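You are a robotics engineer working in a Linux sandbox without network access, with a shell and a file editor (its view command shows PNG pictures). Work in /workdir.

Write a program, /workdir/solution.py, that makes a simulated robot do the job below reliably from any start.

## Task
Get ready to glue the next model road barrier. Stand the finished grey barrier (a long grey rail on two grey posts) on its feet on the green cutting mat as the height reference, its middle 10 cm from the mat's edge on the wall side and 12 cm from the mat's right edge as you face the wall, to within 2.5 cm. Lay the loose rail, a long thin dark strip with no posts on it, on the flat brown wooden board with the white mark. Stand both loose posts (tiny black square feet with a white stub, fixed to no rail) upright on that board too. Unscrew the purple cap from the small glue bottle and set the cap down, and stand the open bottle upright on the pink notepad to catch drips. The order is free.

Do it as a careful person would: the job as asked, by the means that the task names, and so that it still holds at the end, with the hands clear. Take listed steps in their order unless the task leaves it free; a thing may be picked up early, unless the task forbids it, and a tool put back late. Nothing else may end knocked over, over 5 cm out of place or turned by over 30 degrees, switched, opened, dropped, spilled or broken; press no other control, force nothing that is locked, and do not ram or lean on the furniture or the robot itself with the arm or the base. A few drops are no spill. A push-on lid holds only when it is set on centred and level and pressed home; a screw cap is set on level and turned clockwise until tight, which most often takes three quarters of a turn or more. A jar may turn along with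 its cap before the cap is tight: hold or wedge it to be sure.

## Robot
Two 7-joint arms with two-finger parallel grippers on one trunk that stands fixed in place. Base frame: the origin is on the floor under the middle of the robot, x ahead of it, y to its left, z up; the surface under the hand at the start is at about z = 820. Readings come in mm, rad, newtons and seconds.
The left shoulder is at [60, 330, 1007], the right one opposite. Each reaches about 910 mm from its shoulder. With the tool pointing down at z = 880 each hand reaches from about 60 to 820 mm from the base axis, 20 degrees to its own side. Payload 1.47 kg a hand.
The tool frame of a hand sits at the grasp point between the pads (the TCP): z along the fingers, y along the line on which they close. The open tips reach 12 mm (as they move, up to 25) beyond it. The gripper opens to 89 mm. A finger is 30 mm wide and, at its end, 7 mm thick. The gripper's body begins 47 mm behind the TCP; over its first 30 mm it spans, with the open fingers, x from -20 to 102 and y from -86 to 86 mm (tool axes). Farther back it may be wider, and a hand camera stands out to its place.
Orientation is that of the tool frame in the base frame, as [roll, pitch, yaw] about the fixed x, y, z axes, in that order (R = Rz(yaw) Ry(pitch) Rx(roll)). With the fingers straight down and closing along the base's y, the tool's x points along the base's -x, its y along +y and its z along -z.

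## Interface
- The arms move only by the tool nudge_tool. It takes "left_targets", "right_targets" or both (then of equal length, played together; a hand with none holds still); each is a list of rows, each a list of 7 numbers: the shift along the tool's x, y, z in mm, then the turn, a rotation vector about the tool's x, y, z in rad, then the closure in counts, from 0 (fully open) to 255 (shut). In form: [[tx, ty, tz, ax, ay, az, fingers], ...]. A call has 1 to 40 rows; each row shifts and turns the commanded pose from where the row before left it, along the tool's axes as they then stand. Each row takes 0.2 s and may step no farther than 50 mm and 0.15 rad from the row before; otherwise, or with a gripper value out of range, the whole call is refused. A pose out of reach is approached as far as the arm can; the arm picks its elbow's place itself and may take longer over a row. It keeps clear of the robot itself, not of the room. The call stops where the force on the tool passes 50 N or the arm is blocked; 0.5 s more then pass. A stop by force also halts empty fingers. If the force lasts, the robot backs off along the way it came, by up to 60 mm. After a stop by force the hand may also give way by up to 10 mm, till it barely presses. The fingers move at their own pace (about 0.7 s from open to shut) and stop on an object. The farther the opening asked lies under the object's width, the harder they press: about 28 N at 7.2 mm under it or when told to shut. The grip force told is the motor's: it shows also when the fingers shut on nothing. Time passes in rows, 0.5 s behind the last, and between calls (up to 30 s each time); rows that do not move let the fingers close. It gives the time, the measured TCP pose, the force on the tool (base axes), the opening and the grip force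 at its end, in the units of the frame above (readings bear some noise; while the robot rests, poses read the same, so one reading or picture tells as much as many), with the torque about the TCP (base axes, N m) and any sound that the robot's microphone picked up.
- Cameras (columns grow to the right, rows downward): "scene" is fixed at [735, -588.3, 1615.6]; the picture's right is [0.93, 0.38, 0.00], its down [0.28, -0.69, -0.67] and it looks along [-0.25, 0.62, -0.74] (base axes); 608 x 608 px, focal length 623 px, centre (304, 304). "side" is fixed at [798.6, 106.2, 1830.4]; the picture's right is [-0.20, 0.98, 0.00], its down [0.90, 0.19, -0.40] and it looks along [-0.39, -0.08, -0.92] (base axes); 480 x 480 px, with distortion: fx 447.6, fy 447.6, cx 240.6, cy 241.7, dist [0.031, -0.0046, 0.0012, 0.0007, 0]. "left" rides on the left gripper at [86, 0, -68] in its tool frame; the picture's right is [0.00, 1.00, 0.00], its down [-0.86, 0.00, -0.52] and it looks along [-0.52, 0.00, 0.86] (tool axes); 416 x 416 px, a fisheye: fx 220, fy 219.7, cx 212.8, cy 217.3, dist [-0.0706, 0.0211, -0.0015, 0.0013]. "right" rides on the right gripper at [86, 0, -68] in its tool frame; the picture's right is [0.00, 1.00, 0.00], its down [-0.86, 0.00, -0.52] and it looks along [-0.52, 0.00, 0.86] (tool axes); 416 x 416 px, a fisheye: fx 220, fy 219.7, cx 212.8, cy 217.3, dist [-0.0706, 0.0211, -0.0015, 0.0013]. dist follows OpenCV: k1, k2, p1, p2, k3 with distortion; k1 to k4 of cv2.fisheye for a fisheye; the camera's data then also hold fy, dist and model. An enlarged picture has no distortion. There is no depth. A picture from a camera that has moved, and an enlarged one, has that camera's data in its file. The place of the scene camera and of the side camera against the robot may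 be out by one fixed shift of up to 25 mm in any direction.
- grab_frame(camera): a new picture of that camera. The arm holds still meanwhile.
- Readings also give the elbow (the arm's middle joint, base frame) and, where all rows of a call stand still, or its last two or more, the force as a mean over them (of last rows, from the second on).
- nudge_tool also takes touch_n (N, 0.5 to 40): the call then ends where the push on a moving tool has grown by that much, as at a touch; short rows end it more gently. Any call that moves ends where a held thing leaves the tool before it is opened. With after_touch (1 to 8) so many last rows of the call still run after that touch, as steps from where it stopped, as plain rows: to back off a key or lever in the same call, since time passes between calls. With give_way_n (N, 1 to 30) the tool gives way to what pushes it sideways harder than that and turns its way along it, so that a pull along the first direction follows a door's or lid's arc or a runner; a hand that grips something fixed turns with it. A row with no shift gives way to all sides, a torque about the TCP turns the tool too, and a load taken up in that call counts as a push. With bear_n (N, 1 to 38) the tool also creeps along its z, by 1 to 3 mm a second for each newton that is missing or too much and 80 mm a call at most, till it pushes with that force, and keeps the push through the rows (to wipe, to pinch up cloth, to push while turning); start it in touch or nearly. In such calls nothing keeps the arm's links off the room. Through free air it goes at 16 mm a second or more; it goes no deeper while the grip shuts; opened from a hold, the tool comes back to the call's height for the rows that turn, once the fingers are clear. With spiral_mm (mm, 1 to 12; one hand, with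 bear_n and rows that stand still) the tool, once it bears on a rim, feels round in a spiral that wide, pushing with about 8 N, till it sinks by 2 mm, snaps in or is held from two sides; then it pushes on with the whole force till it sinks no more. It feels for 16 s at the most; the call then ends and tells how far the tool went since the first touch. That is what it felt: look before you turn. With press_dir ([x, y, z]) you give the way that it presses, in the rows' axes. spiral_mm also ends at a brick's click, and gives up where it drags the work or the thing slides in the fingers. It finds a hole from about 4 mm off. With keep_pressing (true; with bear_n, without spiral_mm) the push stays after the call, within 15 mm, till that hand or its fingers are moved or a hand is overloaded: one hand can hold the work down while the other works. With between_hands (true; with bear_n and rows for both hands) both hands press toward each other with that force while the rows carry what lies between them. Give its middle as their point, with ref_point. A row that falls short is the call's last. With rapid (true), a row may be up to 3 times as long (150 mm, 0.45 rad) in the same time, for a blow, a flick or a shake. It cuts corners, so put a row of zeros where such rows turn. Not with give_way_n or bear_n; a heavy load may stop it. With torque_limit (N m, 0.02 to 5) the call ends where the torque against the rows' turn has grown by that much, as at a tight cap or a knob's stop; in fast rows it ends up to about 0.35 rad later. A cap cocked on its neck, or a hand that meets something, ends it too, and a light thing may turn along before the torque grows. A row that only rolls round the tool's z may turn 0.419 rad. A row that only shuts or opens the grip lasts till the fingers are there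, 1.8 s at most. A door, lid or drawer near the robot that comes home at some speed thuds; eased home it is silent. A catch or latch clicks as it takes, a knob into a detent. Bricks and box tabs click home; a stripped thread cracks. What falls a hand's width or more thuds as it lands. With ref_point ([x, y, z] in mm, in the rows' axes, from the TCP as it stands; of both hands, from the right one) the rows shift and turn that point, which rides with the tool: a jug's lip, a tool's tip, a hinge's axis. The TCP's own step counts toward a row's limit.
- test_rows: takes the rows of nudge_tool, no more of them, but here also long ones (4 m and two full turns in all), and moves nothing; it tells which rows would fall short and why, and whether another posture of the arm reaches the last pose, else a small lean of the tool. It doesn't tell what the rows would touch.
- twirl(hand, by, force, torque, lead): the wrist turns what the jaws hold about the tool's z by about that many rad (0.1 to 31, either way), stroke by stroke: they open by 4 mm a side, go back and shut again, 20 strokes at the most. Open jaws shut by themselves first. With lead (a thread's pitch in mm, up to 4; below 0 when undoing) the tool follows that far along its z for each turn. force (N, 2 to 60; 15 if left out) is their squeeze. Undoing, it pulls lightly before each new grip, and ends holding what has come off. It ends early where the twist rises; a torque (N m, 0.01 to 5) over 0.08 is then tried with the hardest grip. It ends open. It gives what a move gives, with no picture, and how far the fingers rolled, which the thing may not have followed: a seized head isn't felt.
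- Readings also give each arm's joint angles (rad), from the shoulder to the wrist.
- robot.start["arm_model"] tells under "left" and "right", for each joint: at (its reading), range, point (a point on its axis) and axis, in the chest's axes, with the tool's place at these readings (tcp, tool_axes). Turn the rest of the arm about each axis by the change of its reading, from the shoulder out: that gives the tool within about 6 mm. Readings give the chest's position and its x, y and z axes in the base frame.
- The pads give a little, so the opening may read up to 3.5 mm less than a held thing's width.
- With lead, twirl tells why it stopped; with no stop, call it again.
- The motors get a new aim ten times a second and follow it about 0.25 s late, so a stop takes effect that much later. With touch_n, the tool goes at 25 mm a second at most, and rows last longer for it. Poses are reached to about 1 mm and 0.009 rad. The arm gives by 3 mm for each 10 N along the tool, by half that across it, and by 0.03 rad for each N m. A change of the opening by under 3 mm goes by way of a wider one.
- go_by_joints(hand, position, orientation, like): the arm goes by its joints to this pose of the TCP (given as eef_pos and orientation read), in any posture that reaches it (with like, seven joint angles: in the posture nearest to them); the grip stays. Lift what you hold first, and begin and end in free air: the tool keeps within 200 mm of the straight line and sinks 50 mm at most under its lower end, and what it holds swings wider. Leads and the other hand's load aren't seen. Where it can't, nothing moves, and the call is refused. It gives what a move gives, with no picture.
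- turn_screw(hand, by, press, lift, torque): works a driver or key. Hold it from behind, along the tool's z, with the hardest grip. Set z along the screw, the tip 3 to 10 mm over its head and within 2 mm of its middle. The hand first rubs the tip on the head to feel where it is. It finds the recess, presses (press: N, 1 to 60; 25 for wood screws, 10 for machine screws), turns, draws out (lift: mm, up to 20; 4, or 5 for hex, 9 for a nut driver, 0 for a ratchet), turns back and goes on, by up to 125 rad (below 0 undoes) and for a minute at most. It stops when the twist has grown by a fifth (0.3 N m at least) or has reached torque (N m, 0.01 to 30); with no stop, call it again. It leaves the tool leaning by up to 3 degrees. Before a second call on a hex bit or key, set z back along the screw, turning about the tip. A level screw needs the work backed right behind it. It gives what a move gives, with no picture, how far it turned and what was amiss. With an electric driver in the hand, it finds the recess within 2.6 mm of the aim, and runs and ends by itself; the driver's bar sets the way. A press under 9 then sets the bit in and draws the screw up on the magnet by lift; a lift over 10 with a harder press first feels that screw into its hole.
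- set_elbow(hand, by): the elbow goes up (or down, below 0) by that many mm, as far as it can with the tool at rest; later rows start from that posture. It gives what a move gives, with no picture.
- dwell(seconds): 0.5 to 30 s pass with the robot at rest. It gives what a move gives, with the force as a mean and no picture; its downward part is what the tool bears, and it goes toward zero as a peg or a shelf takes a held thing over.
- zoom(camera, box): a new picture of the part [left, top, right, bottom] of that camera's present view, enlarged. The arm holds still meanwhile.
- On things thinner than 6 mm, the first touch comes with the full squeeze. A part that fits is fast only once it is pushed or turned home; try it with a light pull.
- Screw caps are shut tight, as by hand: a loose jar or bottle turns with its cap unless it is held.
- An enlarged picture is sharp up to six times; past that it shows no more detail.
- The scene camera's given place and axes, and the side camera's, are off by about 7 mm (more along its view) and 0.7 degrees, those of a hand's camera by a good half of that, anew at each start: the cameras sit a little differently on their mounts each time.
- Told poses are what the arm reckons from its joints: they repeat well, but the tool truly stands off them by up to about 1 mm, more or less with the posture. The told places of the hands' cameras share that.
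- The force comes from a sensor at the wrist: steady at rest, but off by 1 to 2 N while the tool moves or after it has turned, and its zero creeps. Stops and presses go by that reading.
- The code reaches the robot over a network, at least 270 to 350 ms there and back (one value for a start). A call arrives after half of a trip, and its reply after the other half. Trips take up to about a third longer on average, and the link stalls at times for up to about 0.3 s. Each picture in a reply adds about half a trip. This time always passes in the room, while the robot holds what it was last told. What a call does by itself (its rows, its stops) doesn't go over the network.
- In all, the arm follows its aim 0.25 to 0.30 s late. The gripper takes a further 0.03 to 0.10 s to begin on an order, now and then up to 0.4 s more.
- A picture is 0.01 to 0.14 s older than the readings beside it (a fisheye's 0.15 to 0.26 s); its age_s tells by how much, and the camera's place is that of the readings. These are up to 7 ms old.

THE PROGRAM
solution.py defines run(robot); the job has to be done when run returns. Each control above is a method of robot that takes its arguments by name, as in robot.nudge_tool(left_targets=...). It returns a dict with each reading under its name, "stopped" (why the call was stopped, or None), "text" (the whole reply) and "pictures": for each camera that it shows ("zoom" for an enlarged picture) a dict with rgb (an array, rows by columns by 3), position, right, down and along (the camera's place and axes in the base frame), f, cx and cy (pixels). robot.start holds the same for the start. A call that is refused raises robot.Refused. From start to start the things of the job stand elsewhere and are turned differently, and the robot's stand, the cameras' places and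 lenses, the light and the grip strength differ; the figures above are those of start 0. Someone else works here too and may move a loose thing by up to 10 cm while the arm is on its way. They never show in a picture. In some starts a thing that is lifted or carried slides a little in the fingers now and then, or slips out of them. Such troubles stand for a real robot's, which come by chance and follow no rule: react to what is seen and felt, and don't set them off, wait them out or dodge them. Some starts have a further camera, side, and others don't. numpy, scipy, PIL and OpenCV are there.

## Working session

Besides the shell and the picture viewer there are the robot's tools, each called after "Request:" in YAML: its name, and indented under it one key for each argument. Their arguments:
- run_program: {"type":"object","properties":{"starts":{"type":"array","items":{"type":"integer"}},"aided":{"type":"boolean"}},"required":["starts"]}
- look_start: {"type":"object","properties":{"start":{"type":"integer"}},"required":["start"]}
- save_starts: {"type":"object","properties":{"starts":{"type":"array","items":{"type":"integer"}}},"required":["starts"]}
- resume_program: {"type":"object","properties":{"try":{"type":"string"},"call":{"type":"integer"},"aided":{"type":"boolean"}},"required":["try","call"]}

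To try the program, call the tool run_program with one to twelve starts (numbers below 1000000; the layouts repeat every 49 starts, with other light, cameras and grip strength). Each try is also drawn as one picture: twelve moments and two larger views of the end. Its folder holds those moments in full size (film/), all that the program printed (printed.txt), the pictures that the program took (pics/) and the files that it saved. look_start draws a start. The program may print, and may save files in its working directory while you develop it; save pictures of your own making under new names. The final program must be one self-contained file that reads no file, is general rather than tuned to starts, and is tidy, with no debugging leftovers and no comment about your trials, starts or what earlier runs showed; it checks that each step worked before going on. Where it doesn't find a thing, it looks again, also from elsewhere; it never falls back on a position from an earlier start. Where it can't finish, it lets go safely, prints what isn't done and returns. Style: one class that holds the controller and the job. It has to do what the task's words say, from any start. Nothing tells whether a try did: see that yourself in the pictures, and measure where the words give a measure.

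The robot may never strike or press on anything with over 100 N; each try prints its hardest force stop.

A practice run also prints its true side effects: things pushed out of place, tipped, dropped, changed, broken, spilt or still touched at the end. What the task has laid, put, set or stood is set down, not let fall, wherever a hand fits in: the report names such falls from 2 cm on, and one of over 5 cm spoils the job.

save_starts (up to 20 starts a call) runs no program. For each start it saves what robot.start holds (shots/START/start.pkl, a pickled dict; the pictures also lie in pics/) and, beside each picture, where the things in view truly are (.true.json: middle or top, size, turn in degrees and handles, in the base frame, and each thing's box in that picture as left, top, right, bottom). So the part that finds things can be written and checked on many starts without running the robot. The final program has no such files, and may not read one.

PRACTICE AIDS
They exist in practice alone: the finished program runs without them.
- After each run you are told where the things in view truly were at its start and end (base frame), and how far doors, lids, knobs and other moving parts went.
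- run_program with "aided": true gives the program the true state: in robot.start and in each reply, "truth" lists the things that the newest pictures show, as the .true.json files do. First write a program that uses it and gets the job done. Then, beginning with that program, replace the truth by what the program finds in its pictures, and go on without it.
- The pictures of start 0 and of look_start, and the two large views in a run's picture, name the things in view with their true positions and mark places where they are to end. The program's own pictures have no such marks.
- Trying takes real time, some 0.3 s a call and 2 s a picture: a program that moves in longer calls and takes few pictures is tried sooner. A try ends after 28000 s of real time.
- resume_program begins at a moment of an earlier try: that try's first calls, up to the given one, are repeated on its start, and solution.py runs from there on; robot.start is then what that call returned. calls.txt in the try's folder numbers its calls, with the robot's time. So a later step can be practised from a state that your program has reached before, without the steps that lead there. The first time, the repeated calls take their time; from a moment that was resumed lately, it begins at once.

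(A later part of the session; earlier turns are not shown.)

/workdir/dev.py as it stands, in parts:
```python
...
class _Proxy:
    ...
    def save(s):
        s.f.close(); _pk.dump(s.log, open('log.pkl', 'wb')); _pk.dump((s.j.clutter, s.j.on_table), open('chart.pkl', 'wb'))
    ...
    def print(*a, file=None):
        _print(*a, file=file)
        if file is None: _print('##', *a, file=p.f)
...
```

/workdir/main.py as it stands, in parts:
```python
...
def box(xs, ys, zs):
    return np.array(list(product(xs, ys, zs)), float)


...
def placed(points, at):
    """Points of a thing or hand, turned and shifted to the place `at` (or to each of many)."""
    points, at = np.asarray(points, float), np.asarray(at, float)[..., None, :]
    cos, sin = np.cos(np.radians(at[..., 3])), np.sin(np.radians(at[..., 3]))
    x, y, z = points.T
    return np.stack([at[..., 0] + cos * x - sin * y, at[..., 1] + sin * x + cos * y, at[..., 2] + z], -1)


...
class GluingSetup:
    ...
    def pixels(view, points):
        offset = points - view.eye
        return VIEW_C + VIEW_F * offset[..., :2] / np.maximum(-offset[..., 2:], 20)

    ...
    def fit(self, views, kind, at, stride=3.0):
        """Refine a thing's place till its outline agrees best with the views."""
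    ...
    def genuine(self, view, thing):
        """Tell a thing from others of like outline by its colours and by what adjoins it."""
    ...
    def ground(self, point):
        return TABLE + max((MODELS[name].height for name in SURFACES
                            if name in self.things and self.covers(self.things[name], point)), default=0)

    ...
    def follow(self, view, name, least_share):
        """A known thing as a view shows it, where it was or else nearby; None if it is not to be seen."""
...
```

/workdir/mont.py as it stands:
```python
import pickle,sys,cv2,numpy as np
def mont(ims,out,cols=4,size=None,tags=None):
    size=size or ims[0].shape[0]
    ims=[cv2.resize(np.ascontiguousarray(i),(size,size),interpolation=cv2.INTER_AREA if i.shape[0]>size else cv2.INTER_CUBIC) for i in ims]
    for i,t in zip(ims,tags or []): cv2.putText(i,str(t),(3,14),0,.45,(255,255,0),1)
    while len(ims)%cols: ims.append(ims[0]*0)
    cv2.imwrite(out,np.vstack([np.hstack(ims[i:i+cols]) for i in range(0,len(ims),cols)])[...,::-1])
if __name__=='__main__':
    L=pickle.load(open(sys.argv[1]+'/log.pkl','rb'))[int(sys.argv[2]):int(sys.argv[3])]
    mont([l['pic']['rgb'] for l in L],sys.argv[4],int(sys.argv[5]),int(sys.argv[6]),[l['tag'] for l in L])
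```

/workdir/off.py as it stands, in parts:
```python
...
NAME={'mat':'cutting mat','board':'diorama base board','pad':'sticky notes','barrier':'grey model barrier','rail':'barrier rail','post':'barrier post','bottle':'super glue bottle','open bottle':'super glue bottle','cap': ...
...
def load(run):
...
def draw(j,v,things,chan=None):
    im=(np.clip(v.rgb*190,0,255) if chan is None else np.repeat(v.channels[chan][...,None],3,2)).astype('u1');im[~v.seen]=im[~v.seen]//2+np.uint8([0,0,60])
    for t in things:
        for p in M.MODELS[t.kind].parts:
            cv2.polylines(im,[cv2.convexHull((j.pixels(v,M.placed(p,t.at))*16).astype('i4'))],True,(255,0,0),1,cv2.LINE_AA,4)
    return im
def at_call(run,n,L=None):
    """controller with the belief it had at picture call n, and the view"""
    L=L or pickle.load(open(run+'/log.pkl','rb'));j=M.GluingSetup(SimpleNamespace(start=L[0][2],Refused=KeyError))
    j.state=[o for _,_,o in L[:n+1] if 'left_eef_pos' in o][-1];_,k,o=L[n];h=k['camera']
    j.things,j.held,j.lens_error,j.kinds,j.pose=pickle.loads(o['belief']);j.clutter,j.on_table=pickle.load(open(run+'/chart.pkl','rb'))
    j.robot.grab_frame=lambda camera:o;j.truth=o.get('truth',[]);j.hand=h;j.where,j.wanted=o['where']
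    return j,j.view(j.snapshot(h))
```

```bash
cd /workdir && sed -n 800,1190p main.py
```

```text
    def gauge_rail(self):
        """Measure how high the rail lies, from two pictures taken to either side of it."""
        rail, views = self.things["rail"], []
        hand = self.nearer_hand(rail.at)
        for side in (-50, 50):
            self.hover(hand, rail.at[:2] + side * heading(rail.at[3] + 90), 960)
            views.append(self.view(self.snapshot(hand)))
        now = distinct(self.fit(views, "rail", [*rail.at[:2], TABLE + z, rail.at[3]]) for z in (0, 10, 20, 30))[0]
        if now.score < 0.85 * MODELS["rail"].least_score:
            raise RuntimeError("the rail is not where it was")
        rail.at = now.at
        if rail.at[2] < self.ground(rail.at) + 6:
            rail.at[2] = self.ground(rail.at)
        else:
            # It is held up in the middle, and its ends hang free.
            self.clutter[cells(placed(filled(slab(220, 70, 0, 1), 2), rail.at))] = max(rail.at[2] - 15, TABLE)
            self.clutter[cells(placed(filled(slab(66, 120, 0, 1), 2), rail.at))] = rail.at[2]

    def find(self, name):
        """Look at a thing from above; if it isn't there, from other sides, and then all over the bench."""
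        if name in self.sighted:
            return
        for turn, height in ((0, 960), (70, 1020)) if name in self.things else ():
            hand = self.nearer_hand(self.things[name].at)
            self.hover(hand, self.things[name].at[:2], height, turn)
            if self.glance(hand, name):
                return
        if not any(self.identify([self.view(shot) for shot in self.look_round(stations)], name) for stations in SURVEYS):
            raise RuntimeError(f"the {name} is nowhere to be seen")

    # ------------------------------------------------------------------ planning

    def free_spots(self, name, near):
        """Level places for a thing, on the bench or the mat and clear of all else, each with its cost."""
        thing, heights = self.things[name], self.height_map(0, [name])
        level = self.on_table & (heights < TABLE + 4) & (grown(heights, 1) == heights)
        clearance = CELL * ndimage.distance_transform_edt(level)
        outline = np.vstack([filled(part, 20) for part in MODELS[thing.kind].parts])
        yaws = range(-90, 91, 30) if thing.kind in FALLEN else thing.at[3] + np.array([0, -30, 30])
        spots = np.reshape([[*point, heights[cells(point)], yaw]
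                            for point in GRID[::4, ::4][clearance[::4, ::4] > 25] for yaw in yaws], (-1, 4))
        room = clearance[cells(placed(outline, spots))].min(1)
        costs = 0.2 * np.linalg.norm(spots[:, :2] - near, axis=1) - room.clip(0, 42) + 3 * (spots[:, 2] - TABLE)
        return [(spots[i], costs[i]) for i in np.argsort(costs) if room[i] > 12][:50 * len(yaws)]

    def barrier_spot(self):
        """10 cm from the mat's edge on the wall side and 12 cm from its right edge."""
        mat = self.things["mat"].at
        half_length, half_depth, top = MODELS["mat"].parts[0].max(0)
        return placed([[half_depth - 100, 120 - half_length, top]], [*mat[:3], wrapped(mat[3] + 90, 180)])[0]

    def goals(self, name):
        """The places where a thing may end, each with its cost."""
        if name == "cap":
            return self.free_spots(name, self.things[name].at[:2])
        surface = self.things[DESTINATIONS[name]]
        if name == "barrier":
            return [(np.r_[self.barrier_spot(), surface.at[3] + yaw], 0) for yaw in range(0, 360, 10)]
        if name == "bottle":
            spots = [(0, 0, yaw, 0) for yaw in range(0, 360, 20)]
        elif name == "rail":
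            spots = [(0, y, yaw, abs(abs(y) - 28) / 2) for y in (-28, -14, 14, 28) for yaw in (0, 180)]
        else:
            spots = [(x, y, yaw, abs(x) - 80) for x in (-100, -80, 80, 100) for y in (-20, 20)
                     for yaw in range(0, 360, 30)]
        top = MODELS[surface.kind].height
        return [(np.r_[placed([[x, y, top]], surface.at)[0], surface.at[3] + yaw], cost) for x, y, yaw, cost in spots]

    def in_place(self, name):
        thing = self.things[name]
        if name == "cap":
            return self.ground(thing.at) < TABLE + 4
        if name == "barrier":
            return apart(thing.at, self.barrier_spot()) < 15
        outline = placed(MODELS[thing.kind].parts[0], thing.at)
        return all(self.covers(self.things[DESTINATIONS[name]], point, 4) for point in outline)

    def effort(self, hand, pose, points, maps):
        """What a pose costs: without bound if out of reach or blocked, more if crowded, awkward or tried before."""
        if not all(self.reaches(hand, raised(pose, by)) for by in (0, 45)) or lift_needed(points, pose, maps[0]) > 1:
            return np.inf
        crowding = sum(cost for cost, heights in zip((60, 12, 12), maps[1:]) if lift_needed(points, pose, heights) > 1)
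        twist = abs(pose[3] - bearing(pose[:3] - SHOULDER[hand]))
        repeats = sum(np.abs(pose - earlier).max() < 5 for earlier in self.tried)
        return crowding + 20 * repeats + 0.05 * twist + 0.02 * apart(pose, SHOULDER[hand])

    def clearance_maps(self, name):
        return [self.height_map(margin, [name]) for margin in (0, 4, 8, 16)]

    def best_release(self, hand, name, grasp, goals, maps):
        """The cost and pose of the best way to set a thing down with this grasp."""
        thing = self.things[name]
        points, facing = laden_points(thing.kind, grasp), hand_pose(hand, grasp, thing.at)[3]
        options = [(np.inf, None)]
        for goal, cost in goals:
            pose = hand_pose(hand, grasp, goal)
            cost += self.effort(hand, pose, points, maps) + 0.05 * abs(pose[3] - facing)
            if thing.kind in FALLEN:
                # Only a hand that faces the top of a fallen thing can lean over far enough to right it.
                righted = raised(pose, 2) + RIGHTING
                cost += 300 if grasp[3] else self.effort(hand, righted, hand_points(round(righted[4]), 45), maps)
            options.append((cost, pose))
        return min(options, key=lambda option: option[0])

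    def choose_grasp(self, name, goals):
        """The hand and grasp that best take a thing from where it is to one of the goals."""
        thing, maps = self.things[name], self.clearance_maps(name)
        least, best = np.inf, None
        for (grasp, cost), hand in product(GRASPS[thing.kind].options, SHOULDER):
            points = hand_points(round(grasp[4]), GRASPS[thing.kind].opening)
            cost += self.effort(hand, hand_pose(hand, grasp, thing.at), points, maps)
            if cost + min((extra for _, extra in goals), default=np.inf) < least:
                cost += self.best_release(hand, name, grasp, goals, maps)[0]
                if cost < least:
                    least, best = cost, (hand, grasp)
        if best is None:
            raise RuntimeError(f"no hand can take the {name} to its place")
        return best

    def route(self, hand, end):
        """A low way for the hand's load to a little above a pose, in legs that end before each thing to be cleared."""
        load, start = self.held[hand], self.pose[hand]
        points = laden_points(self.things[load.name].kind, load.grasp)[::2]
        near, wide = self.height_map(4, [load.name]), self.height_map(16, [load.name])
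        sideways = heading(bearing(end - start) + 90)
        options = []
        for part, swerve, turned in product((0.2, 0.5, 0.8), range(-150, 151, 50), (0, 0.5, 1)):
            via = start + (end - start) * [part, part, part, turned, 0] + [*(swerve * sideways), 0, 0, 0]
            way = np.vstack([np.linspace(a, b, int(max(apart(a, b) / 16, abs(a[3] - b[3]) / 6)) + 2)
                             for a, b in ((start, via), (via, end))])
            # Close neighbours at either end are passed by the narrow margin.
            from_ends = np.minimum(*[np.abs(way - pose) @ [1, 1, 0, 1, 0] for pose in (start, end)])
            lifts = np.where(from_ends < 25, lift_needed(points, way, near).clip(0), lift_needed(points, way, wide))
            lowest = way[:, 2] + lifts
            way[:, 2] = ndimage.maximum_filter1d(lowest, 3)
            risen = np.maximum.accumulate(way[:, 2]) > TABLE + load.grasp[2] + 2
            way[:, 2] += np.where(risen, CARRY_GAP, SKIM_GAP) + load.sag
            if all(self.reaches(hand, pose) for pose in way):
                over_bench = way[:, 2] - load.grasp[2] - TABLE
                legs = np.split(way, np.union1d([1], 1 + np.flatnonzero(np.diff(lowest) > 2)))
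                options.append((over_bench.max() + 0.05 * over_bench.sum() + len(way), legs))
        if not options:
            raise RuntimeError(f"there is no way to carry the {load.name}")
        return min(options, key=lambda option: option[0])[1]

    # ------------------------------------------------------------------ handling

    def holds(self, hand, kind):
        narrowest, widest = GRASPS[kind].widths
        return narrowest < self.width(hand) < widest

    def empty(self, hand):
        return self.opening[hand] > 0 or self.width(hand) < 0.5

    def close_on(self, hand, pose, kind):
        """Bring the open fingers straight down round a thing and shut them on it."""
        self.sighted.clear()
        self.read_pose(hand)
        self.move(hand, [*pose[:2], self.pose[hand][2], *pose[3:]])
        self.grip(hand, GRASPS[kind].opening)
        if self.move(hand, raised(pose, 10 if kind == "rail" else 0), step=5, touch=6):
            if self.pose[hand][2] > pose[2] + 7:
                raise RuntimeError(f"the fingers met something on their way to the {kind}")
            self.move(hand, raised(self.pose[hand], 1))
        # The thin rail is pinched off a surface only while the finger ends press on that.
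        if kind == "rail" and self.feel_down(hand, pose[2] - (4 if pose[2] < self.ground(pose) + 20 else 0)):
            self.move(hand, raised(self.pose[hand], -2))
        self.grip(hand, 0)
        if not self.holds(hand, kind):
            self.grip(hand, GRASPS[kind].opening)
            raise RuntimeError(f"the fingers missed the {kind}")

    def take_hold(self, hand, name, grasp):
        """Go over a thing, make sure of its place with a last look, and grip it."""
        thing = self.things[name]
        planned = hand_pose(hand, grasp, thing.at)
        self.tried.append(planned)
        lift = lift_needed(hand_points(round(grasp[4]), WIDE), planned, self.height_map(12))
        self.fly(hand, raised(planned, max(45, lift + 15)))
        if not self.glance(hand, name, 0.35):
            raise RuntimeError(f"the {name} is no longer under the hand")
        pose = hand_pose(hand, grasp, thing.at)
        if apart(pose, planned) > 7 or abs(pose[3] - planned[3]) > 20:
            raise RuntimeError(f"the {name} is not where it was")
        self.close_on(hand, pose, thing.kind)
        grasp = raised(grasp, self.pose[hand][2] - pose[2])
        self.held[hand] = SimpleNamespace(name=name, grasp=grasp, lifted=False, sag=0)

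    def carry(self, hand, end):
        """Take the hand's load to a little above a pose, and feel on the way whether it is still held as it was."""
        load, width = self.held[hand], self.width(hand)
        thing = self.things[load.name]
        for leg in self.route(hand, end):
            step = 24 if load.lifted else 8
            load.lifted = True
            try:
                self.move(hand, *leg, step=step)
            finally:
                thing.at = load_place(load.grasp, self.pose[hand])
            if self.empty(hand):
                raise RuntimeError(f"the {load.name} slipped out of the fingers")
            if self.width(hand) < min(width - 2, GRASPS[thing.kind].widths[0]):
                load.sag = min(thing.at[2] - TABLE, MODELS[thing.kind].height - load.grasp[2] + TIP)
                raise RuntimeError(f"the {load.name} has slid down in the fingers")

    def deliver(self, hand, goals):
        """Carry the hand's load to over the best of the goals."""
        load = self.held[hand]
        cost, pose = self.best_release(hand, load.name, load.grasp, goals, self.clearance_maps(load.name))
        if cost == np.inf:
            raise RuntimeError(f"there is no room for the {load.name}")
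        self.carry(hand, pose)

    def set_down(self, hand):
        """Lower the hand's load till it rests, let go of it and draw the hand up."""
        self.sighted.clear()
        load = self.held.pop(hand)
        thing = self.things[load.name]
        if not self.empty(hand):
            rest = self.ground(thing.at) + load.grasp[2] + load.sag
            if self.pose[hand][2] > rest + CARRY_GAP + 10:
                self.move(hand, raised(self.pose[hand], rest + CARRY_GAP - self.pose[hand][2]), step=3, touch=4)
            self.feel_down(hand, TABLE + load.grasp[2] - 6)
            self.grip(hand, GRASPS[thing.kind].opening)
        thing.at[2] = self.ground(thing.at)
        self.move(hand, raised(self.pose[hand], max(MODELS[thing.kind].height - load.grasp[2], 0) + 35), step=12)

    def let_go(self):
        """After a trouble: set down what is still held, on a free spot, and take both hands away."""
        self.sighted &= set(SURFACES)
        for hand in SHOULDER:
            self.read_pose(hand)
            load = self.held.get(hand)
            with suppress(*self.troubles):
                if load and load.lifted and not self.empty(hand):
                    self.deliver(hand, self.free_spots(load.name, self.things[load.name].at[:2]))
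            with suppress(*self.troubles):
                if load:
                    self.set_down(hand)
                elif self.opening[hand] == 0:
                    self.grip(hand, self.width(hand) + 14)
            try:
                self.park(hand)
            except self.troubles:
                if self.pose[hand][2] > TRAVEL - 10:
                    self.unwind(hand)

    # ------------------------------------------------------------------ the job

    def set_aside(self, name, near):
        """Put a thing on a free spot. A fallen one is stood up there, or else laid so that it can be."""
        thing, spots = self.things[name], self.free_spots(name, near)
        hand, grasp = self.choose_grasp(name, spots)
        self.take_hold(hand, name, grasp)
        self.deliver(hand, spots)
        if thing.kind in FALLEN and grasp[3] == 0:
            self.move(hand, raised(self.pose[hand], 20), raised(self.pose[hand], 20) + RIGHTING)
            thing.kind = thing.kind.removeprefix("fallen ")
        self.set_down(hand)

    def put_in_place(self, name):
        surface = self.things[DESTINATIONS[name]]
        if name == "rail":
            self.gauge_rail()
        hand, grasp = self.choose_grasp(name, self.goals(name))
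        self.take_hold(hand, name, grasp)
        for _ in range(3):
            aimed_at = surface.at
            self.deliver(hand, self.goals(name))
            if not self.glance(hand, surface.kind, 0.1):
                break
            if surface.at is aimed_at:
                self.set_down(hand)
                return
        raise RuntimeError(f"the {surface.kind} is not where it was")

    def plan_unscrewing(self):
        """A side grasp on the bottle for the right hand, and the left hand's poses through one stroke."""
        bottle, maps = self.things["bottle"], self.clearance_maps("bottle")
        options = []
        for facing, tilt, lean in product(range(70, 131, 15), (68, 60), (28, 35, 42)):
            grasp = np.array([0, 0, 30, facing - bottle.at[3], tilt])
            cost = self.effort("right", hand_pose("right", grasp, bottle.at), hand_points(tilt, 45), maps)
            stroke = [np.r_[bottle.at[:2], bottle.at[2] + CAP_PINCH, facing - turn, lean] for turn in range(225, 129, -5)]
            stroke = [pose for pose in stroke if self.reaches("left", pose) and self.reaches("left", raised(pose, 50))]
            if cost < np.inf and len(stroke) > 9:
                cost += 0.3 * abs(facing - 100) + abs(tilt - 68) + abs(lean - 30) - 2 * len(stroke)
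                options.append((cost, grasp, stroke))
        return min(options, key=lambda option: option[0])[1:] if options else None

    def unscrew(self, stroke):
        """Turn the cap, stroke by stroke, till a light pull lifts it."""
        self.close_on("left", stroke[0], "cap")
        sweep = stroke[-1][3] - stroke[0][3]
        for turned in np.arange(sweep, 1200, sweep):
            self.move("left", *stroke[1:])
            if turned > 260:
                if not self.move("left", raised(stroke[-1], 7), step=1, touch=4):
                    return
                self.move("left", stroke[-1])
            self.grip("left", GRASPS["cap"].opening)
            self.move("left", stroke[0])
            self.grip("left", 0)
            if not self.holds("left", "cap"):
                break
        raise RuntimeError("the cap does not come off")

    def open_bottle(self):
        self.things.pop("cap", None)
        if not self.plan_unscrewing():
            self.set_aside("bottle", WORKPLACE)
            self.find_upright("bottle")
        plan = self.plan_unscrewing()
        if not plan:
            raise RuntimeError("the hands cannot both get at the bottle")
        hold, stroke = plan
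        bottle = self.things["bottle"]
        self.take_hold("right", "bottle", hold)
        stroke = [np.r_[bottle.at[:2], pose[2:]] for pose in stroke]
        self.move("left", raised(stroke[0], 90) - [*(70 * heading(stroke[0][3])), 0, 0, 0], raised(stroke[0], 45))
        self.unscrew(stroke)

        grasp = np.array([0, 0, CAP_PINCH - CAP_SEAT, 0, stroke[-1][4]])
        bottle.kind = "open bottle"
        self.things["cap"] = SimpleNamespace(kind="cap", at=load_place(grasp, self.pose["left"]))
        self.held["left"] = SimpleNamespace(name="cap", grasp=grasp, lifted=True, sag=0)
        away = heading(self.pose["right"][3])
        self.deliver("left", [(spot, cost) for spot, cost in self.free_spots("cap", bottle.at[:2] + 60 * away)
                              if (spot[:2] - bottle.at[:2]) @ away > 25])
        self.set_down("left")
        self.park("left")
        self.set_down("right")

    def find_upright(self, name):
        self.find(name)
        for _ in range(2):
            if self.things[name].kind in FALLEN:
                self.set_aside(name, self.things[name].at[:2])
                self.find(name)
        if self.things[name].kind in FALLEN:
            raise RuntimeError(f"the {name} does not stand up")

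    def settle(self, name):
        """See whether a thing is in its place, and bring it there if not. True if it was there already."""
        if name in ("cap", "bottle"):
            self.find_upright("bottle")
            if self.things["bottle"].kind == "bottle":
                self.open_bottle()
                self.find("cap")
                return False
        if DESTINATIONS[name]:
            self.find(DESTINATIONS[name])
        self.find_upright(name)
        if self.in_place(name):
            return True
        if DESTINATIONS[name]:
            self.put_in_place(name)
        else:
            self.set_aside(name, self.things[name].at[:2])
        self.find_upright(name)
        if not self.in_place(name):
            raise RuntimeError(f"the {name} did not end in its place")
        return False

    def attempt(self, step, *arguments):
        """Run a step, and once more after a trouble. Gives its result, or None."""
        for _ in range(2):
            try:
                return step(*arguments)
            except self.troubles as trouble:
                print("Trouble:", trouble)
                self.let_go()
        return None

    def run(self):
        self.attempt(self.survey)
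        for _ in range(4):
            undone = [name for name in DESTINATIONS if not self.attempt(self.settle, name)]
            if not undone:
                break
        for hand in SHOULDER:
            self.attempt(self.park, hand)
        print("Not seen in its place: " + ", ".join(undone) if undone else "Everything is in its place.")


def run(robot):
    GluingSetup(robot).run()
```

```bash
cd /workdir && cat drop.py dev.py off.py h.py ed.py v3.py; python3 h.py 'runs/020_*'
```

```text
_rng = np.random.default_rng(); _left = dict(DROPS)
_carry = GluingSetup.carry
def _dropping(self, hand, end):
    load = self.held[hand]; thing = self.things[load.name]
    if _left.get(load.name, 0) <= 0 or not -5 < load.grasp[4] < 50: return _carry(self, hand, end)
    _left[load.name] -= 1
    way = np.vstack(self.route(hand, end)); load.lifted = True
    if MODE == 'topple' and load.name not in ('barrier', 'rail'):
        H = self.height_map(10, [load.name]); opts = []
        for spot, cost in self.free_spots(load.name, thing.at[:2])[:60]:
            for f in range(-120, 121, 15):
                p = np.r_[spot[:2], spot[2] + max(load.grasp[2], 24), bearing(spot[:3] - SHOULDER[hand]) + f, 60]
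                if self.reaches(hand, p) and self.reaches(hand, raised(p, 40) * [1, 1, 1, 1, 0]) and abs(f) < 80 and lift_needed(hand_points(60, 45), p, H) < 0: opts.append(p)
        p = opts[_rng.integers(len(opts))]
        _carry(self, hand, np.r_[p[:4], load.grasp[4]])
        self.move(hand, raised(p, 12)); self.feel_down(hand, p[2] - 12)
        self.grip(hand, GRASPS[thing.kind].opening); self.move(hand, raised(p, 60))
        raise RuntimeError(f"test topple {load.name}")
    n = int(_rng.integers(1, max(2, len(way) - 3)))
    if MODE != 'any' and load.name != 'cap':
        g = [self.ground(load_place(load.grasp, p)) for p in way]; e = np.flatnonzero(np.diff(g))
        if len(e): n = max(1, e[0] + int(_rng.integers(0, 2)))
    self.move(hand, way[0], step=8)
    real = self.closure; count = [0]
    def closure(h):
        count[0] += 1
        return 255 - 2.87 * GRASPS[thing.kind].opening if count[0] >= n else real(h)
    self.closure = closure
    try: self.move(hand, *way[1:n + 4])
    finally: del self.closure
    thing.at = load_place(load.grasp, self.pose[hand])
    self.opening[hand] = GRASPS[thing.kind].opening
    raise RuntimeError(f"test drop {load.name}")
GluingSetup.carry = _dropping


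import pickle as _pk, time as _time, sys as _sys
class _Proxy:
    def __init__(s, r):
        s.r = r; s.start = r.start; s.Refused = r.Refused; s.log = [('start', {}, r.start)]; s.f = open('trace.txt', 'w', buffering=1); s.j = SimpleNamespace(clutter=0, on_table=0)
    def __getattr__(s, n):
        def call(**k):
            o = getattr(s.r, n)(**k); s.log.append((n, k, o))
            f = _sys._getframe(1); st = []; nm = ""; j = f.f_locals.get("self") or f.f_locals.get("j")
            while f and f.f_code.co_name not in ('run', 'attempt'): st.append(f.f_code.co_name); nm = f.f_locals.get('name', ''); f = f.f_back
            h = 'left' if 'left_targets' in k or 'left' in (k.get('camera'), k.get('hand')) else 'right'
            if n == 'nudge_tool':
                A = Rotation.from_euler('xyz', o[h + '_orientation']).as_matrix()
                P = np.r_[o[h + '_eef_pos'] + PINCH * A[:, 2], wrapped(bearing(A[:, 1]) + 90), np.degrees(np.arctan2(A[2, 0], -A[2, 2]))]
                print(len(s.log) - 1, round(o['time_s']), nm, '<'.join(st[:2] if st[:1] == ["grip"] else st[1:3]), h[0], len(k[h + '_targets']), 'T' if 'touch_n' in k else '', np.round(P, 1).tolist(), 'F', o[h + '_ft_force'], 'w', o[h + '_grip_width'], o[h + '_grasp_force'], (o['stopped'] or '').replace('the force on the tool changed by as much as was asked; the commanded pose now lies on the row\'s line, as far along as the tool got', 'touch'),
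                      [l for l in o['text'].split('\n') if not l.startswith(('left_', 'right_', 'time_s', 'chest', 'left joints', 'right joints', 'stopped', 'stops so'))] or '', file=s.f)
            else:
                print(len(s.log) - 1, nm, n, h, '<'.join(st[1:3]), file=s.f)
                o['belief'] = _pk.dumps((j.things, j.held, j.lens_error, None, j.pose)); o['where'] = (st, _sys._getframe(2).f_locals.get('wanted'))
                s.j = j
            return o
        return call
    def save(s):
        s.f.close(); _pk.dump(s.log, open('log.pkl', 'wb')); _pk.dump((s.j.clutter, s.j.on_table), open('chart.pkl', 'wb'))
_run = run
def run(robot):
    global print
    p = _Proxy(robot); _print = print
    def print(*a, file=None):
        _print(*a, file=file)
        if file is None: _print('##', *a, file=p.f)
    try: _run(p)
    finally: p.save(); print = _print
"""offline helpers: load a run's log as shots"""
import pickle,sys,time,glob,numpy as np,cv2
from types import SimpleNamespace
import main as M
from mont import mont
np.set_printoptions(precision=1,suppress=True,linewidth=200)
NAME={'mat':'cutting mat','board':'diorama base board','pad':'sticky notes','barrier':'grey model barrier','rail':'barrier rail','post':'barrier post','bottle':'super glue bottle','open bottle':'super glue bottle','cap':'super glue cap'}
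NAME.update({'fallen '+k:v for k,v in NAME.items()})
def load(run):
    L=pickle.load(open(run+'/log.pkl','rb'));j=M.GluingSetup(SimpleNamespace(start=L[0][2],Refused=KeyError));shots=[]
    for h in('left','right'):
        s=j.snapshot(h,L[0][2]['pictures'][h]);s.truth=L[0][2].get('truth',[]);s.n=0;shots.append(s)
    for i,(n,k,o) in enumerate(L):
        if 'left_eef_pos' in o: j.state=o
        if n=='grab_frame' and k['camera'] in('left','right'):
            s=j.snapshot(k['camera'],o['pictures'][k['camera']]);s.truth=o.get('truth',[]);s.n=i;shots.append(s)
    return j,shots,L
def err(t,truth):
    c=[x for x in truth if x['name']==NAME[t.kind]]
    if not c: return np.array([999.,999])
    return min((t.at[:2]-x['centre'][:2] for x in c),key=np.linalg.norm)
def draw(j,v,things,chan=None):
    im=(np.clip(v.rgb*190,0,255) if chan is None else np.repeat(v.channels[chan][...,None],3,2)).astype('u1');im[~v.seen]=im[~v.seen]//2+np.uint8([0,0,60])
    for t in things:
        for p in M.MODELS[t.kind].parts:
            cv2.polylines(im,[cv2.convexHull((j.pixels(v,M.placed(p,t.at))*16).astype('i4'))],True,(255,0,0),1,cv2.LINE_AA,4)
    return im
def at_call(run,n,L=None):
    """controller with the belief it had at picture call n, and the view"""
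    L=L or pickle.load(open(run+'/log.pkl','rb'));j=M.GluingSetup(SimpleNamespace(start=L[0][2],Refused=KeyError))
    j.state=[o for _,_,o in L[:n+1] if 'left_eef_pos' in o][-1];_,k,o=L[n];h=k['camera']
    j.things,j.held,j.lens_error,j.kinds,j.pose=pickle.loads(o['belief']);j.clutter,j.on_table=pickle.load(open(run+'/chart.pkl','rb'))
    j.robot.grab_frame=lambda camera:o;j.truth=o.get('truth',[]);j.hand=h;j.where,j.wanted=o['where']
    return j,j.view(j.snapshot(h))
"""history of true moves in a run"""
import pickle,sys,glob,numpy as np
for run in sorted(sum((glob.glob(a) for a in sys.argv[1:]),[])):
  L=pickle.load(open(run+'/log.pkl','rb'));last={};print(run)
  for i,(n,k,o) in enumerate(L):
    if n not in('grab_frame','start'): continue
    for t in o.get('truth',[]):
        key=t['name'];P=last.setdefault(key,[])
        if not any(np.abs(np.subtract(t['centre'],c)).max()<2 for _,c in P):
            if P and i>14: print(' ',P[-1][0],'->',i,key,[int(x) for x in t['centre']],t.get('yaw'),'tilt',t.get('tilt'))
        P.append((i,t['centre']))
def sub(*pairs,f='main.py'):
    s=open(f).read()
    for a,b in zip(pairs[::2],pairs[1::2]):
        assert s.count(a)==1,(s.count(a),a)
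        s=s.replace(a,b)
    open(f,'w').write(s)
def method(name,new,f='main.py'):
    """replace a whole method (with decorator) by new text"""
    import re
    s=open(f).read()
    m=re.search(r'(    @\w+\n)?    def '+name+r'\(.*?\n(?=\n    (def |@|# ---)|\n\ndef |\Z)',s,re.S);assert m,name
    open(f,'w').write(s[:m.start()]+(new.strip('\n')+'\n' if new.strip() else '')+s[m.end()+(0 if new.strip() else 1):])
"""v3.py run call ... : best posture fit near the true place"""
from off import *
ims=[];tags=[]
for a in sys.argv[1:]:
    if not a[0].isdigit(): run=a;L=pickle.load(open(run+'/log.pkl','rb'));continue
    n=next(i for i in range(int(a),len(L)) if L[i][0]=="grab_frame");j,v=at_call(run,n,L);name=j.wanted;t=j.things[name]
    T=min([x for x in j.truth if x['name']==NAME[t.kind]],key=lambda x:M.apart(x['centre'],t.at));kind='fallen '*(T['tilt']>45)+t.kind.removeprefix('fallen ')
    near=np.r_[T['centre'][:2],j.ground(np.array(T['centre'])),t.at[3]]
    f=max([j.fit([v],kind,a) for a in j.guesses(v,kind,near,6)+[near,near*[1,1,1,0]+[0,0,0,T['yaw']-90],near*[1,1,1,0]+[0,0,0,T['yaw']+90]] if M.apart(a,near)<50],key=lambda f:f.score)
    print(n,name,'true',T['centre'],T['yaw'],T['tilt'],T['foot_top_z'],'->',f.kind,f.at,round(f.score,2),round(f.share,2),j.genuine(v,f))
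    u,w=j.pixels(v,f.at[:3]+[0,0,M.MODELS[kind].height/2]).astype(int);R=int(min(370,max(M.MODELS[kind].radius,M.MODELS[kind].height/2)*260/(v.eye[2]-830)+25));u,w=np.clip([u,w],R,740-R);c=np.s_[w-R:w+R,u-R:u+R]
    ims+=[draw(j,v,[])[c],draw(j,v,[f],M.MODELS[t.kind].colour)[c]];tags+=[n,name]
mont(ims,"my/a.png",4 if len(ims)<9 else 6,330 if len(ims)<9 else 250,tags)
runs/020_start51
  21 -> 32 grey model barrier [424, -3, 829] -90.0 tilt 93
  38 -> 53 grey model barrier [378, -17, 829] 90.0 tilt 0
  57 -> 67 grey model barrier [764, -105, 848] 20.0 tilt 1
  67 -> 73 grey model barrier [764, -104, 832] 21.0 tilt 0
  78 -> 111 super glue cap [386, -110, 836] -169.0 tilt 0
  113 -> 128 super glue bottle [473, -142, 834] -80.0 tilt 90
  132 -> 144 super glue bottle [472, -139, 834] -79.0 tilt 90
  153 -> 161 barrier rail [460, 49, 851] -90.0 tilt 3
  161 -> 167 barrier rail [461, 50, 830] -90.0 tilt 0
  190 -> 190 barrier post [333, -68, 829] 150.0 tilt 0
  207 -> 207 barrier post [509, -28, 858] 150.0 tilt 0
  213 -> 213 barrier post [510, -27, 838] 150.0 tilt 0
  219 -> 236 barrier post [336, 44, 829] 167.0 tilt 0
  241 -> 250 barrier post [511, 129, 858] 152.0 tilt 0
  250 -> 256 barrier post [511, 129, 838] 152.0 tilt 0
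  258 -> 258 blue model barrier [915, 140, 829] -90.0 tilt 0
  266 -> 289 super glue bottle [456, -159, 862] 104.0 tilt 0
  291 -> 299 super glue bottle [461, -261, 892] 91.0 tilt 0
  299 -> 305 super glue bottle [461, -261, 872] 91.0 tilt 0
runs/020_start55
  17 -> 17 blue model barrier [965, 190, 829] -90.0 tilt 0
  24 -> 35 grey model barrier [607, -182, 831] -153.0 tilt 1
  41 -> 48 grey model barrier [815, -55, 855] -160.0 tilt 2
  48 -> 54 grey model barrier [815, -55, 832] -160.0 tilt 0
  59 -> 94 super glue cap [451, -78, 836] -173.0 tilt 0
  98 -> 115 super glue bottle [530, -170, 833] -129.0 tilt 90
  98 -> 115 super glue cap [450, -74, 836] -173.0 tilt 0
  117 -> 131 super glue bottle [535, -171, 862] 106.0 tilt 0
  133 -> 141 super glue bottle [546, -331, 893] 104.0 tilt 0
  141 -> 147 super glue bottle [546, -331, 872] 104.0 tilt 0
  161 -> 169 barrier rail [514, 98, 855] -90.0 tilt 0
  169 -> 176 barrier rail [513, 99, 831] -90.0 tilt 0
  199 -> 199 barrier post [437, 55, 829] -68.0 tilt 0
  213 -> 213 barrier post [561, 180, 859] -77.0 tilt 1
  219 -> 219 barrier post [561, 181, 838] -76.0 tilt 0
  221 -> 237 barrier post [449, 120, 829] 120.0 tilt 0
  241 -> 250 barrier post [563, 20, 858] 121.0 tilt 0
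  250 -> 256 barrier post [563, 20, 838] 121.0 tilt 0
runs/020_start57
  21 -> 33 grey model barrier [554, -169, 829] -110.0 tilt 93
  37 -> 54 grey model barrier [470, -205, 829] 151.0 tilt 93
  56 -> 69 grey model barrier [468, -217, 829] -179.0 tilt 0
  69 -> 71 grey model barrier [453, -308, 829] -173.0 tilt 0
  77 -> 115 super glue cap [467, -94, 836] -124.0 tilt 0
  119 -> 136 super glue bottle [508, -161, 834] -40.0 tilt 90
  140 -> 162 super glue bottle [505, -157, 862] 94.0 tilt 0
  166 -> 176 super glue bottle [465, -451, 894] 79.0 tilt 0
  176 -> 182 super glue bottle [466, -451, 872] 79.0 tilt 0
  194 -> 202 barrier rail [503, 84, 854] -104.0 tilt 1
  202 -> 208 barrier rail [503, 85, 831] -104.0 tilt 0
  212 -> 229 barrier post [388, 45, 829] 5.0 tilt 0
  233 -> 243 barrier post [570, 151, 858] -15.0 tilt 0
  243 -> 249 barrier post [571, 151, 838] -15.0 tilt 0
  270 -> 270 barrier post [406, -85, 829] 158.0 tilt 0
  286 -> 286 barrier post [532, -4, 859] 136.0 tilt 0
  292 -> 292 barrier post [532, -5, 838] 136.0 tilt 0
  298 -> 306 grey model barrier [815, -107, 854] -171.0 tilt 0
  306 -> 312 grey model barrier [816, -107, 832] -171.0 tilt 0
  322 -> 322 blue model barrier [965, 140, 829] -90.0 tilt 0
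runs/020_start59
  22 -> 33 grey model barrier [606, -234, 831] -121.0 tilt 175
  37 -> 46 grey model barrier [811, -107, 854] 10.0 tilt 178
  46 -> 52 grey model barrier [810, -107, 832] 10.0 tilt 180
  56 -> 93 super glue cap [529, -78, 836] -78.0 tilt 0
  97 -> 113 super glue bottle [489, -176, 834] -69.0 tilt 90
  117 -> 129 super glue bottle [488, -174, 833] -69.0 tilt 90
  138 -> 146 barrier rail [493, 101, 855] -93.0 tilt 0
  146 -> 152 barrier rail [493, 102, 831] -93.0 tilt 0
  175 -> 175 barrier post [423, -49, 829] 82.0 tilt 0
  184 -> 184 barrier post [473, -86, 829] 82.0 tilt 0
  190 -> 207 barrier post [403, -49, 829] 42.0 tilt 0
  211 -> 220 barrier post [546, 180, 857] 57.0 tilt 0
  220 -> 226 barrier post [547, 179, 838] 57.0 tilt 0
  228 -> 228 blue model barrier [965, 140, 829] -90.0 tilt 0
  236 -> 252 super glue bottle [504, -158, 862] 95.0 tilt 0
  256 -> 265 super glue bottle [566, -497, 892] 92.0 tilt 0
  265 -> 271 super glue bottle [567, -497, 872] 92.0 tilt 0
  292 -> 292 barrier post [537, 22, 858] 87.0 tilt 1
  298 -> 298 barrier post [537, 22, 838] 87.0 tilt 0
```

```bash
cd /workdir && cat > v4.py <<'E'
from off import *
ims=[];tags=[]
for a in sys.argv[1:]:
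    if not a[0].isdigit(): run=a;L=pickle.load(open(run+'/log.pkl','rb'));continue
    n=next(i for i in range(int(a),len(L)) if L[i][0]=="grab_frame");j,v=at_call(run,n,L);name='barrier';t=j.things[name]
    f=j.follow(v,name,0.35)
    print(n,f.kind,f.at,round(f.score,2),round(f.share,2),j.genuine(v,f),v.eye)
    P=M.placed(M.box(np.r_[-120:120:.25],np.r_[-30:30:.25],[10]),f.at);src=j.pixels(v,P).reshape(960,240,2).transpose(1,0,2).astype('f4')
    ims.append(cv2.remap(draw(j,v,[]),np.ascontiguousarray(src),None,cv2.INTER_CUBIC))
from PIL import Image
Image.fromarray(np.vstack(ims)).save('my/a.png')
E
python3 v4.py runs/020_start59 22 33 37 52 runs/020_start55 54
```

```text
22 barrier [ 376.7 -275.5  820.   270.2] 0.91 0.83 True [ 369.2 -228.7 1001. ]Traceback (most recent call last):
  File "/workdir/v4.py", line 7, in <module>
    print(n,f.kind,f.at,round(f.score,2),round(f.share,2),j.genuine(v,f),v.eye)
            ^^^^^^
AttributeError: 'NoneType' object has no attribute 'kind'
```

View /workdir/my/a.png

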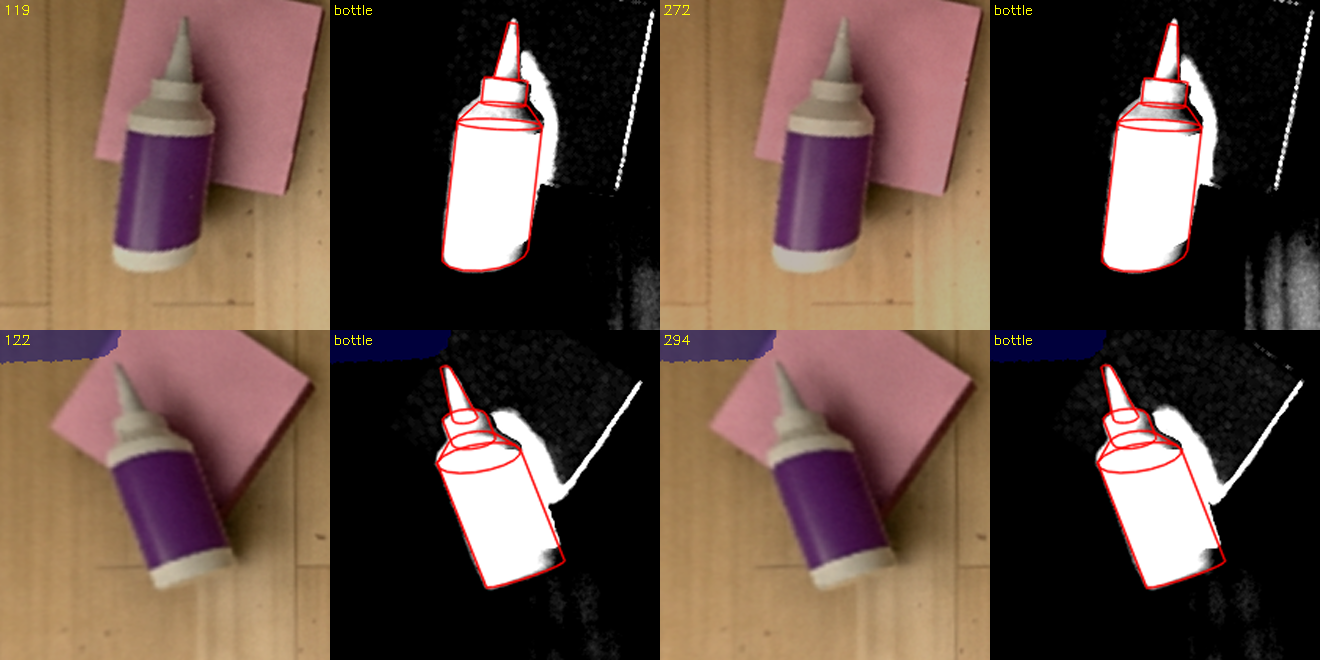

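```bash
cd /workdir && sed -n 20,56p runs/020_start59/trace.txt | cut -c1-200; cat > v4.py <<'E'
from off import *
ims=[];tags=[]
for a in sys.argv[1:]:
    if not a[0].isdigit(): run=a;L=pickle.load(open(run+'/log.pkl','rb'));continue
    n=next(i for i in range(int(a),len(L)) if L[i][0]=="grab_frame");j,v=at_call(run,n,L);name='barrier';t=j.things[name]
    T=[x for x in j.truth if x['name']==NAME['barrier']][0]
    f=max([j.fit([v],'barrier',[*T['centre'][:2],j.ground(np.array(T['centre'])),T['yaw']+d]) for d in (0,180)],key=lambda f:f.score)
    print(n,T['centre'],T['yaw'],T['tilt'],f.kind,f.at,round(f.score,2),round(f.share,2),j.genuine(v,f),v.eye)
    P=M.placed(M.box(np.r_[-120:120:.25],np.r_[-30:30:.25],[10]),f.at);src=j.pixels(v,P).reshape(960,240,2).transpose(1,0,2).astype('f4')
    ims.append(cv2.remap(draw(j,v,[]),np.ascontiguousarray(src),None,cv2.INTER_CUBIC))
from PIL import Image
Image.fromarray(np.vstack(ims)).save('my/a.png')
E
python3 v4.py runs/020_start59 22 33 37 52 runs/020_start55 54
```

```text
20 65 barrier fly<take_hold r 13  [371.5, -275.7, 883.9, 90.2, 25.0] F [0.1, 0.0, -0.3] w 88.7 0.1  
21 barrier set_elbow right fly<take_hold
22 barrier grab_frame right glance<take_hold
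23 68 barrier close_on<take_hold r 1  [369.5, -275.6, 884.2, 90.1, 25.1] F [0.2, -0.2, -0.3] w 88.7 0.0  
24 70 barrier grip<close_on r 2  [369.6, -275.5, 884.2, 90.2, 25.1] F [0.2, 0.0, -0.3] w 19.6 0.0  
25 73 barrier close_on<take_hold r 9 T [369.2, -276.2, 838.7, 90.2, 25.2] F [-0.1, 0.2, 0.0] w 19.6 0.0  
26 75 barrier grip<close_on r 2  [369.1, -276.4, 839.8, 90.2, 25.1] F [0.2, 0.2, 0.9] w 3.2 24.9  
27 76 barrier _dropping<deliver r 2  [369.1, -276.1, 847.7, 90.2, 25.1] F [-0.2, 0.1, 0.0] w 3.2 25.3  
28 82 barrier _dropping<deliver r 26  [658.0, -185.2, 861.9, 30.5, 24.8] F [-0.1, -0.1, 0.1] w 20.1 0.0  
## Trouble: test drop barrier
29 84  set_down<let_go r 3  [657.8, -185.0, 896.4, 30.5, 24.8] F [0.0, -0.2, 0.0] w 20.1 0.1  
30 85  rise<park r 3  [657.6, -185.1, 999.7, 30.4, 24.8] F [-0.1, 0.0, 0.0] w 20.1 0.1  
31 88  park<let_go r 10  [397.8, -399.4, 1029.0, -0.3, 10.2] F [0.0, 0.2, 0.2] w 20.1 0.1  
32 93 barrier fly<hover r 16  [694.2, -33.3, 959.3, 24.8, 15.2] F [-0.2, 0.1, 0.3] w 88.7 0.0  
33 barrier grab_frame right glance<find
34 96 barrier fly<hover r 8  [601.7, -205.0, 959.3, 12.9, 15.1] F [0.0, -0.1, 0.0] w 88.7 0.1  
35 barrier grab_frame right glance<find
36 103 barrier fly<take_hold r 21  [630.9, -206.7, 882.8, -121.2, 14.9] F [0.0, 0.2, 0.9] w 88.7 0.0  
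37 barrier grab_frame right glance<take_hold
38 105 barrier close_on<take_hold r 1  [631.9, -208.9, 881.9, -121.2, 15.1] F [0.2, 0.0, 0.3] w 88.7 0.1  
39 107 barrier grip<close_on r 2  [632.1, -209.3, 882.7, -121.2, 15.1] F [-0.2, 0.1, 0.0] w 20.4 0.1  
40 109 barrier close_on<take_hold r 9 T [631.7, -209.1, 837.6, -121.2, 15.1] F [-0.2, 0.0, 1.1] w 20.4 0.1  
41 111 barrier grip<close_on r 2  [631.7, -209.1, 837.6, -121.2, 15.1] F [0.0, 0.0, 0.0] w 3.6 24.9  
42 112 barrier carry<_dropping r 3  [631.4, -209.3, 859.8, -121.2, 15.1] F [0.0, -0.1, -0.4] w 3.6 25.7  
43 115 barrier carry<_dropping r 7  [610.7, -156.6, 954.6, -97.6, 15.0] F [0.4, -0.1, 0.0] w 3.6 25.8  
44 117 barrier carry<_dropping r 8  [577.9, -79.5, 865.8, -61.6, 14.6] F [0.2, 0.0, -0.5] w 3.6 25.1  
45 121 barrier carry<_dropping r 15  [774.4, -106.0, 860.5, 10.0, 14.7] F [0.3, -0.4, -0.2] w 3.6 25.4  
46 barrier grab_frame right glance<put_in_place
47 128 barrier feel_down<set_down r 29 T [775.0, -105.8, 837.9, 9.9, 15.0] F [0.3, 0.1, 0.9] w 3.2 25.4 stopped in row 25 (right hand): touch 
48 129 barrier feel_down<set_down r 6 T [774.8, -105.7, 837.4, 9.9, 15.1] F [-0.3, -0.2, 1.4] w 3.2 25.2 stopped in row 5 (right hand): touch 
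49 131 barrier grip<set_down r 2  [773.6, -106.5, 837.5, 9.9, 15.0] F [-0.1, 0.1, -0.1] w 20.1 0.0  
50 132 barrier set_down<put_in_place r 3  [773.8, -106.2, 873.8, 9.9, 15.1] F [0.2, 0.1, -0.2] w 20.1 0.0  
51 134 barrier fly<hover r 6  [730.5, -131.1, 960.4, 16.6, 14.9] F [-0.4, -0.2, 0.2] w 88.7 0.2  
52 barrier grab_frame right glance<find
53 139 cap fly<hover r 10  [471.9, -181.1, 960.7, 19.8, 14.7] F [-0.2, -0.1, 0.0] w 88.7 0.1  
54 cap grab_frame right glance<find
55 144 cap fly<take_hold r 15  [529.1, -160.6, 896.0, 85.0, 68.1] F [-0.4, -0.2, -0.2] w 88.7 0.0  
22 [378.0, -275.0, 829.0] -90.0 0 barrier [ 376.7 -275.   820.   -89.7] 0.91 0.84 True [ 369.2 -228.7 1001. ]
33 [606.0, -234.0, 831.0] -121.0 175 barrier [ 609.7 -234.9  820.  -121.2] 0.2 0.03 False [ 753.2   -5.3 1066.1]
37 [606.0, -234.0, 831.0] -121.0 175 barrier [ 604.6 -239.3  820.    58.9] 0.67 1.0 True [ 597.2 -264.2  989.3]
52 [810.0, -107.0, 832.0] 10.0 180 barrier [ 810.5 -106.   823.   189.7] 0.68 1.0 True [ 793.9 -111.3 1067. ]
54 [815.0, -55.0, 832.0] -160.0 0 barrier [ 815.7  -57.5  823.  -160.4] 0.77 1.0 True [ 776.6  -68.6 1055.5]
```

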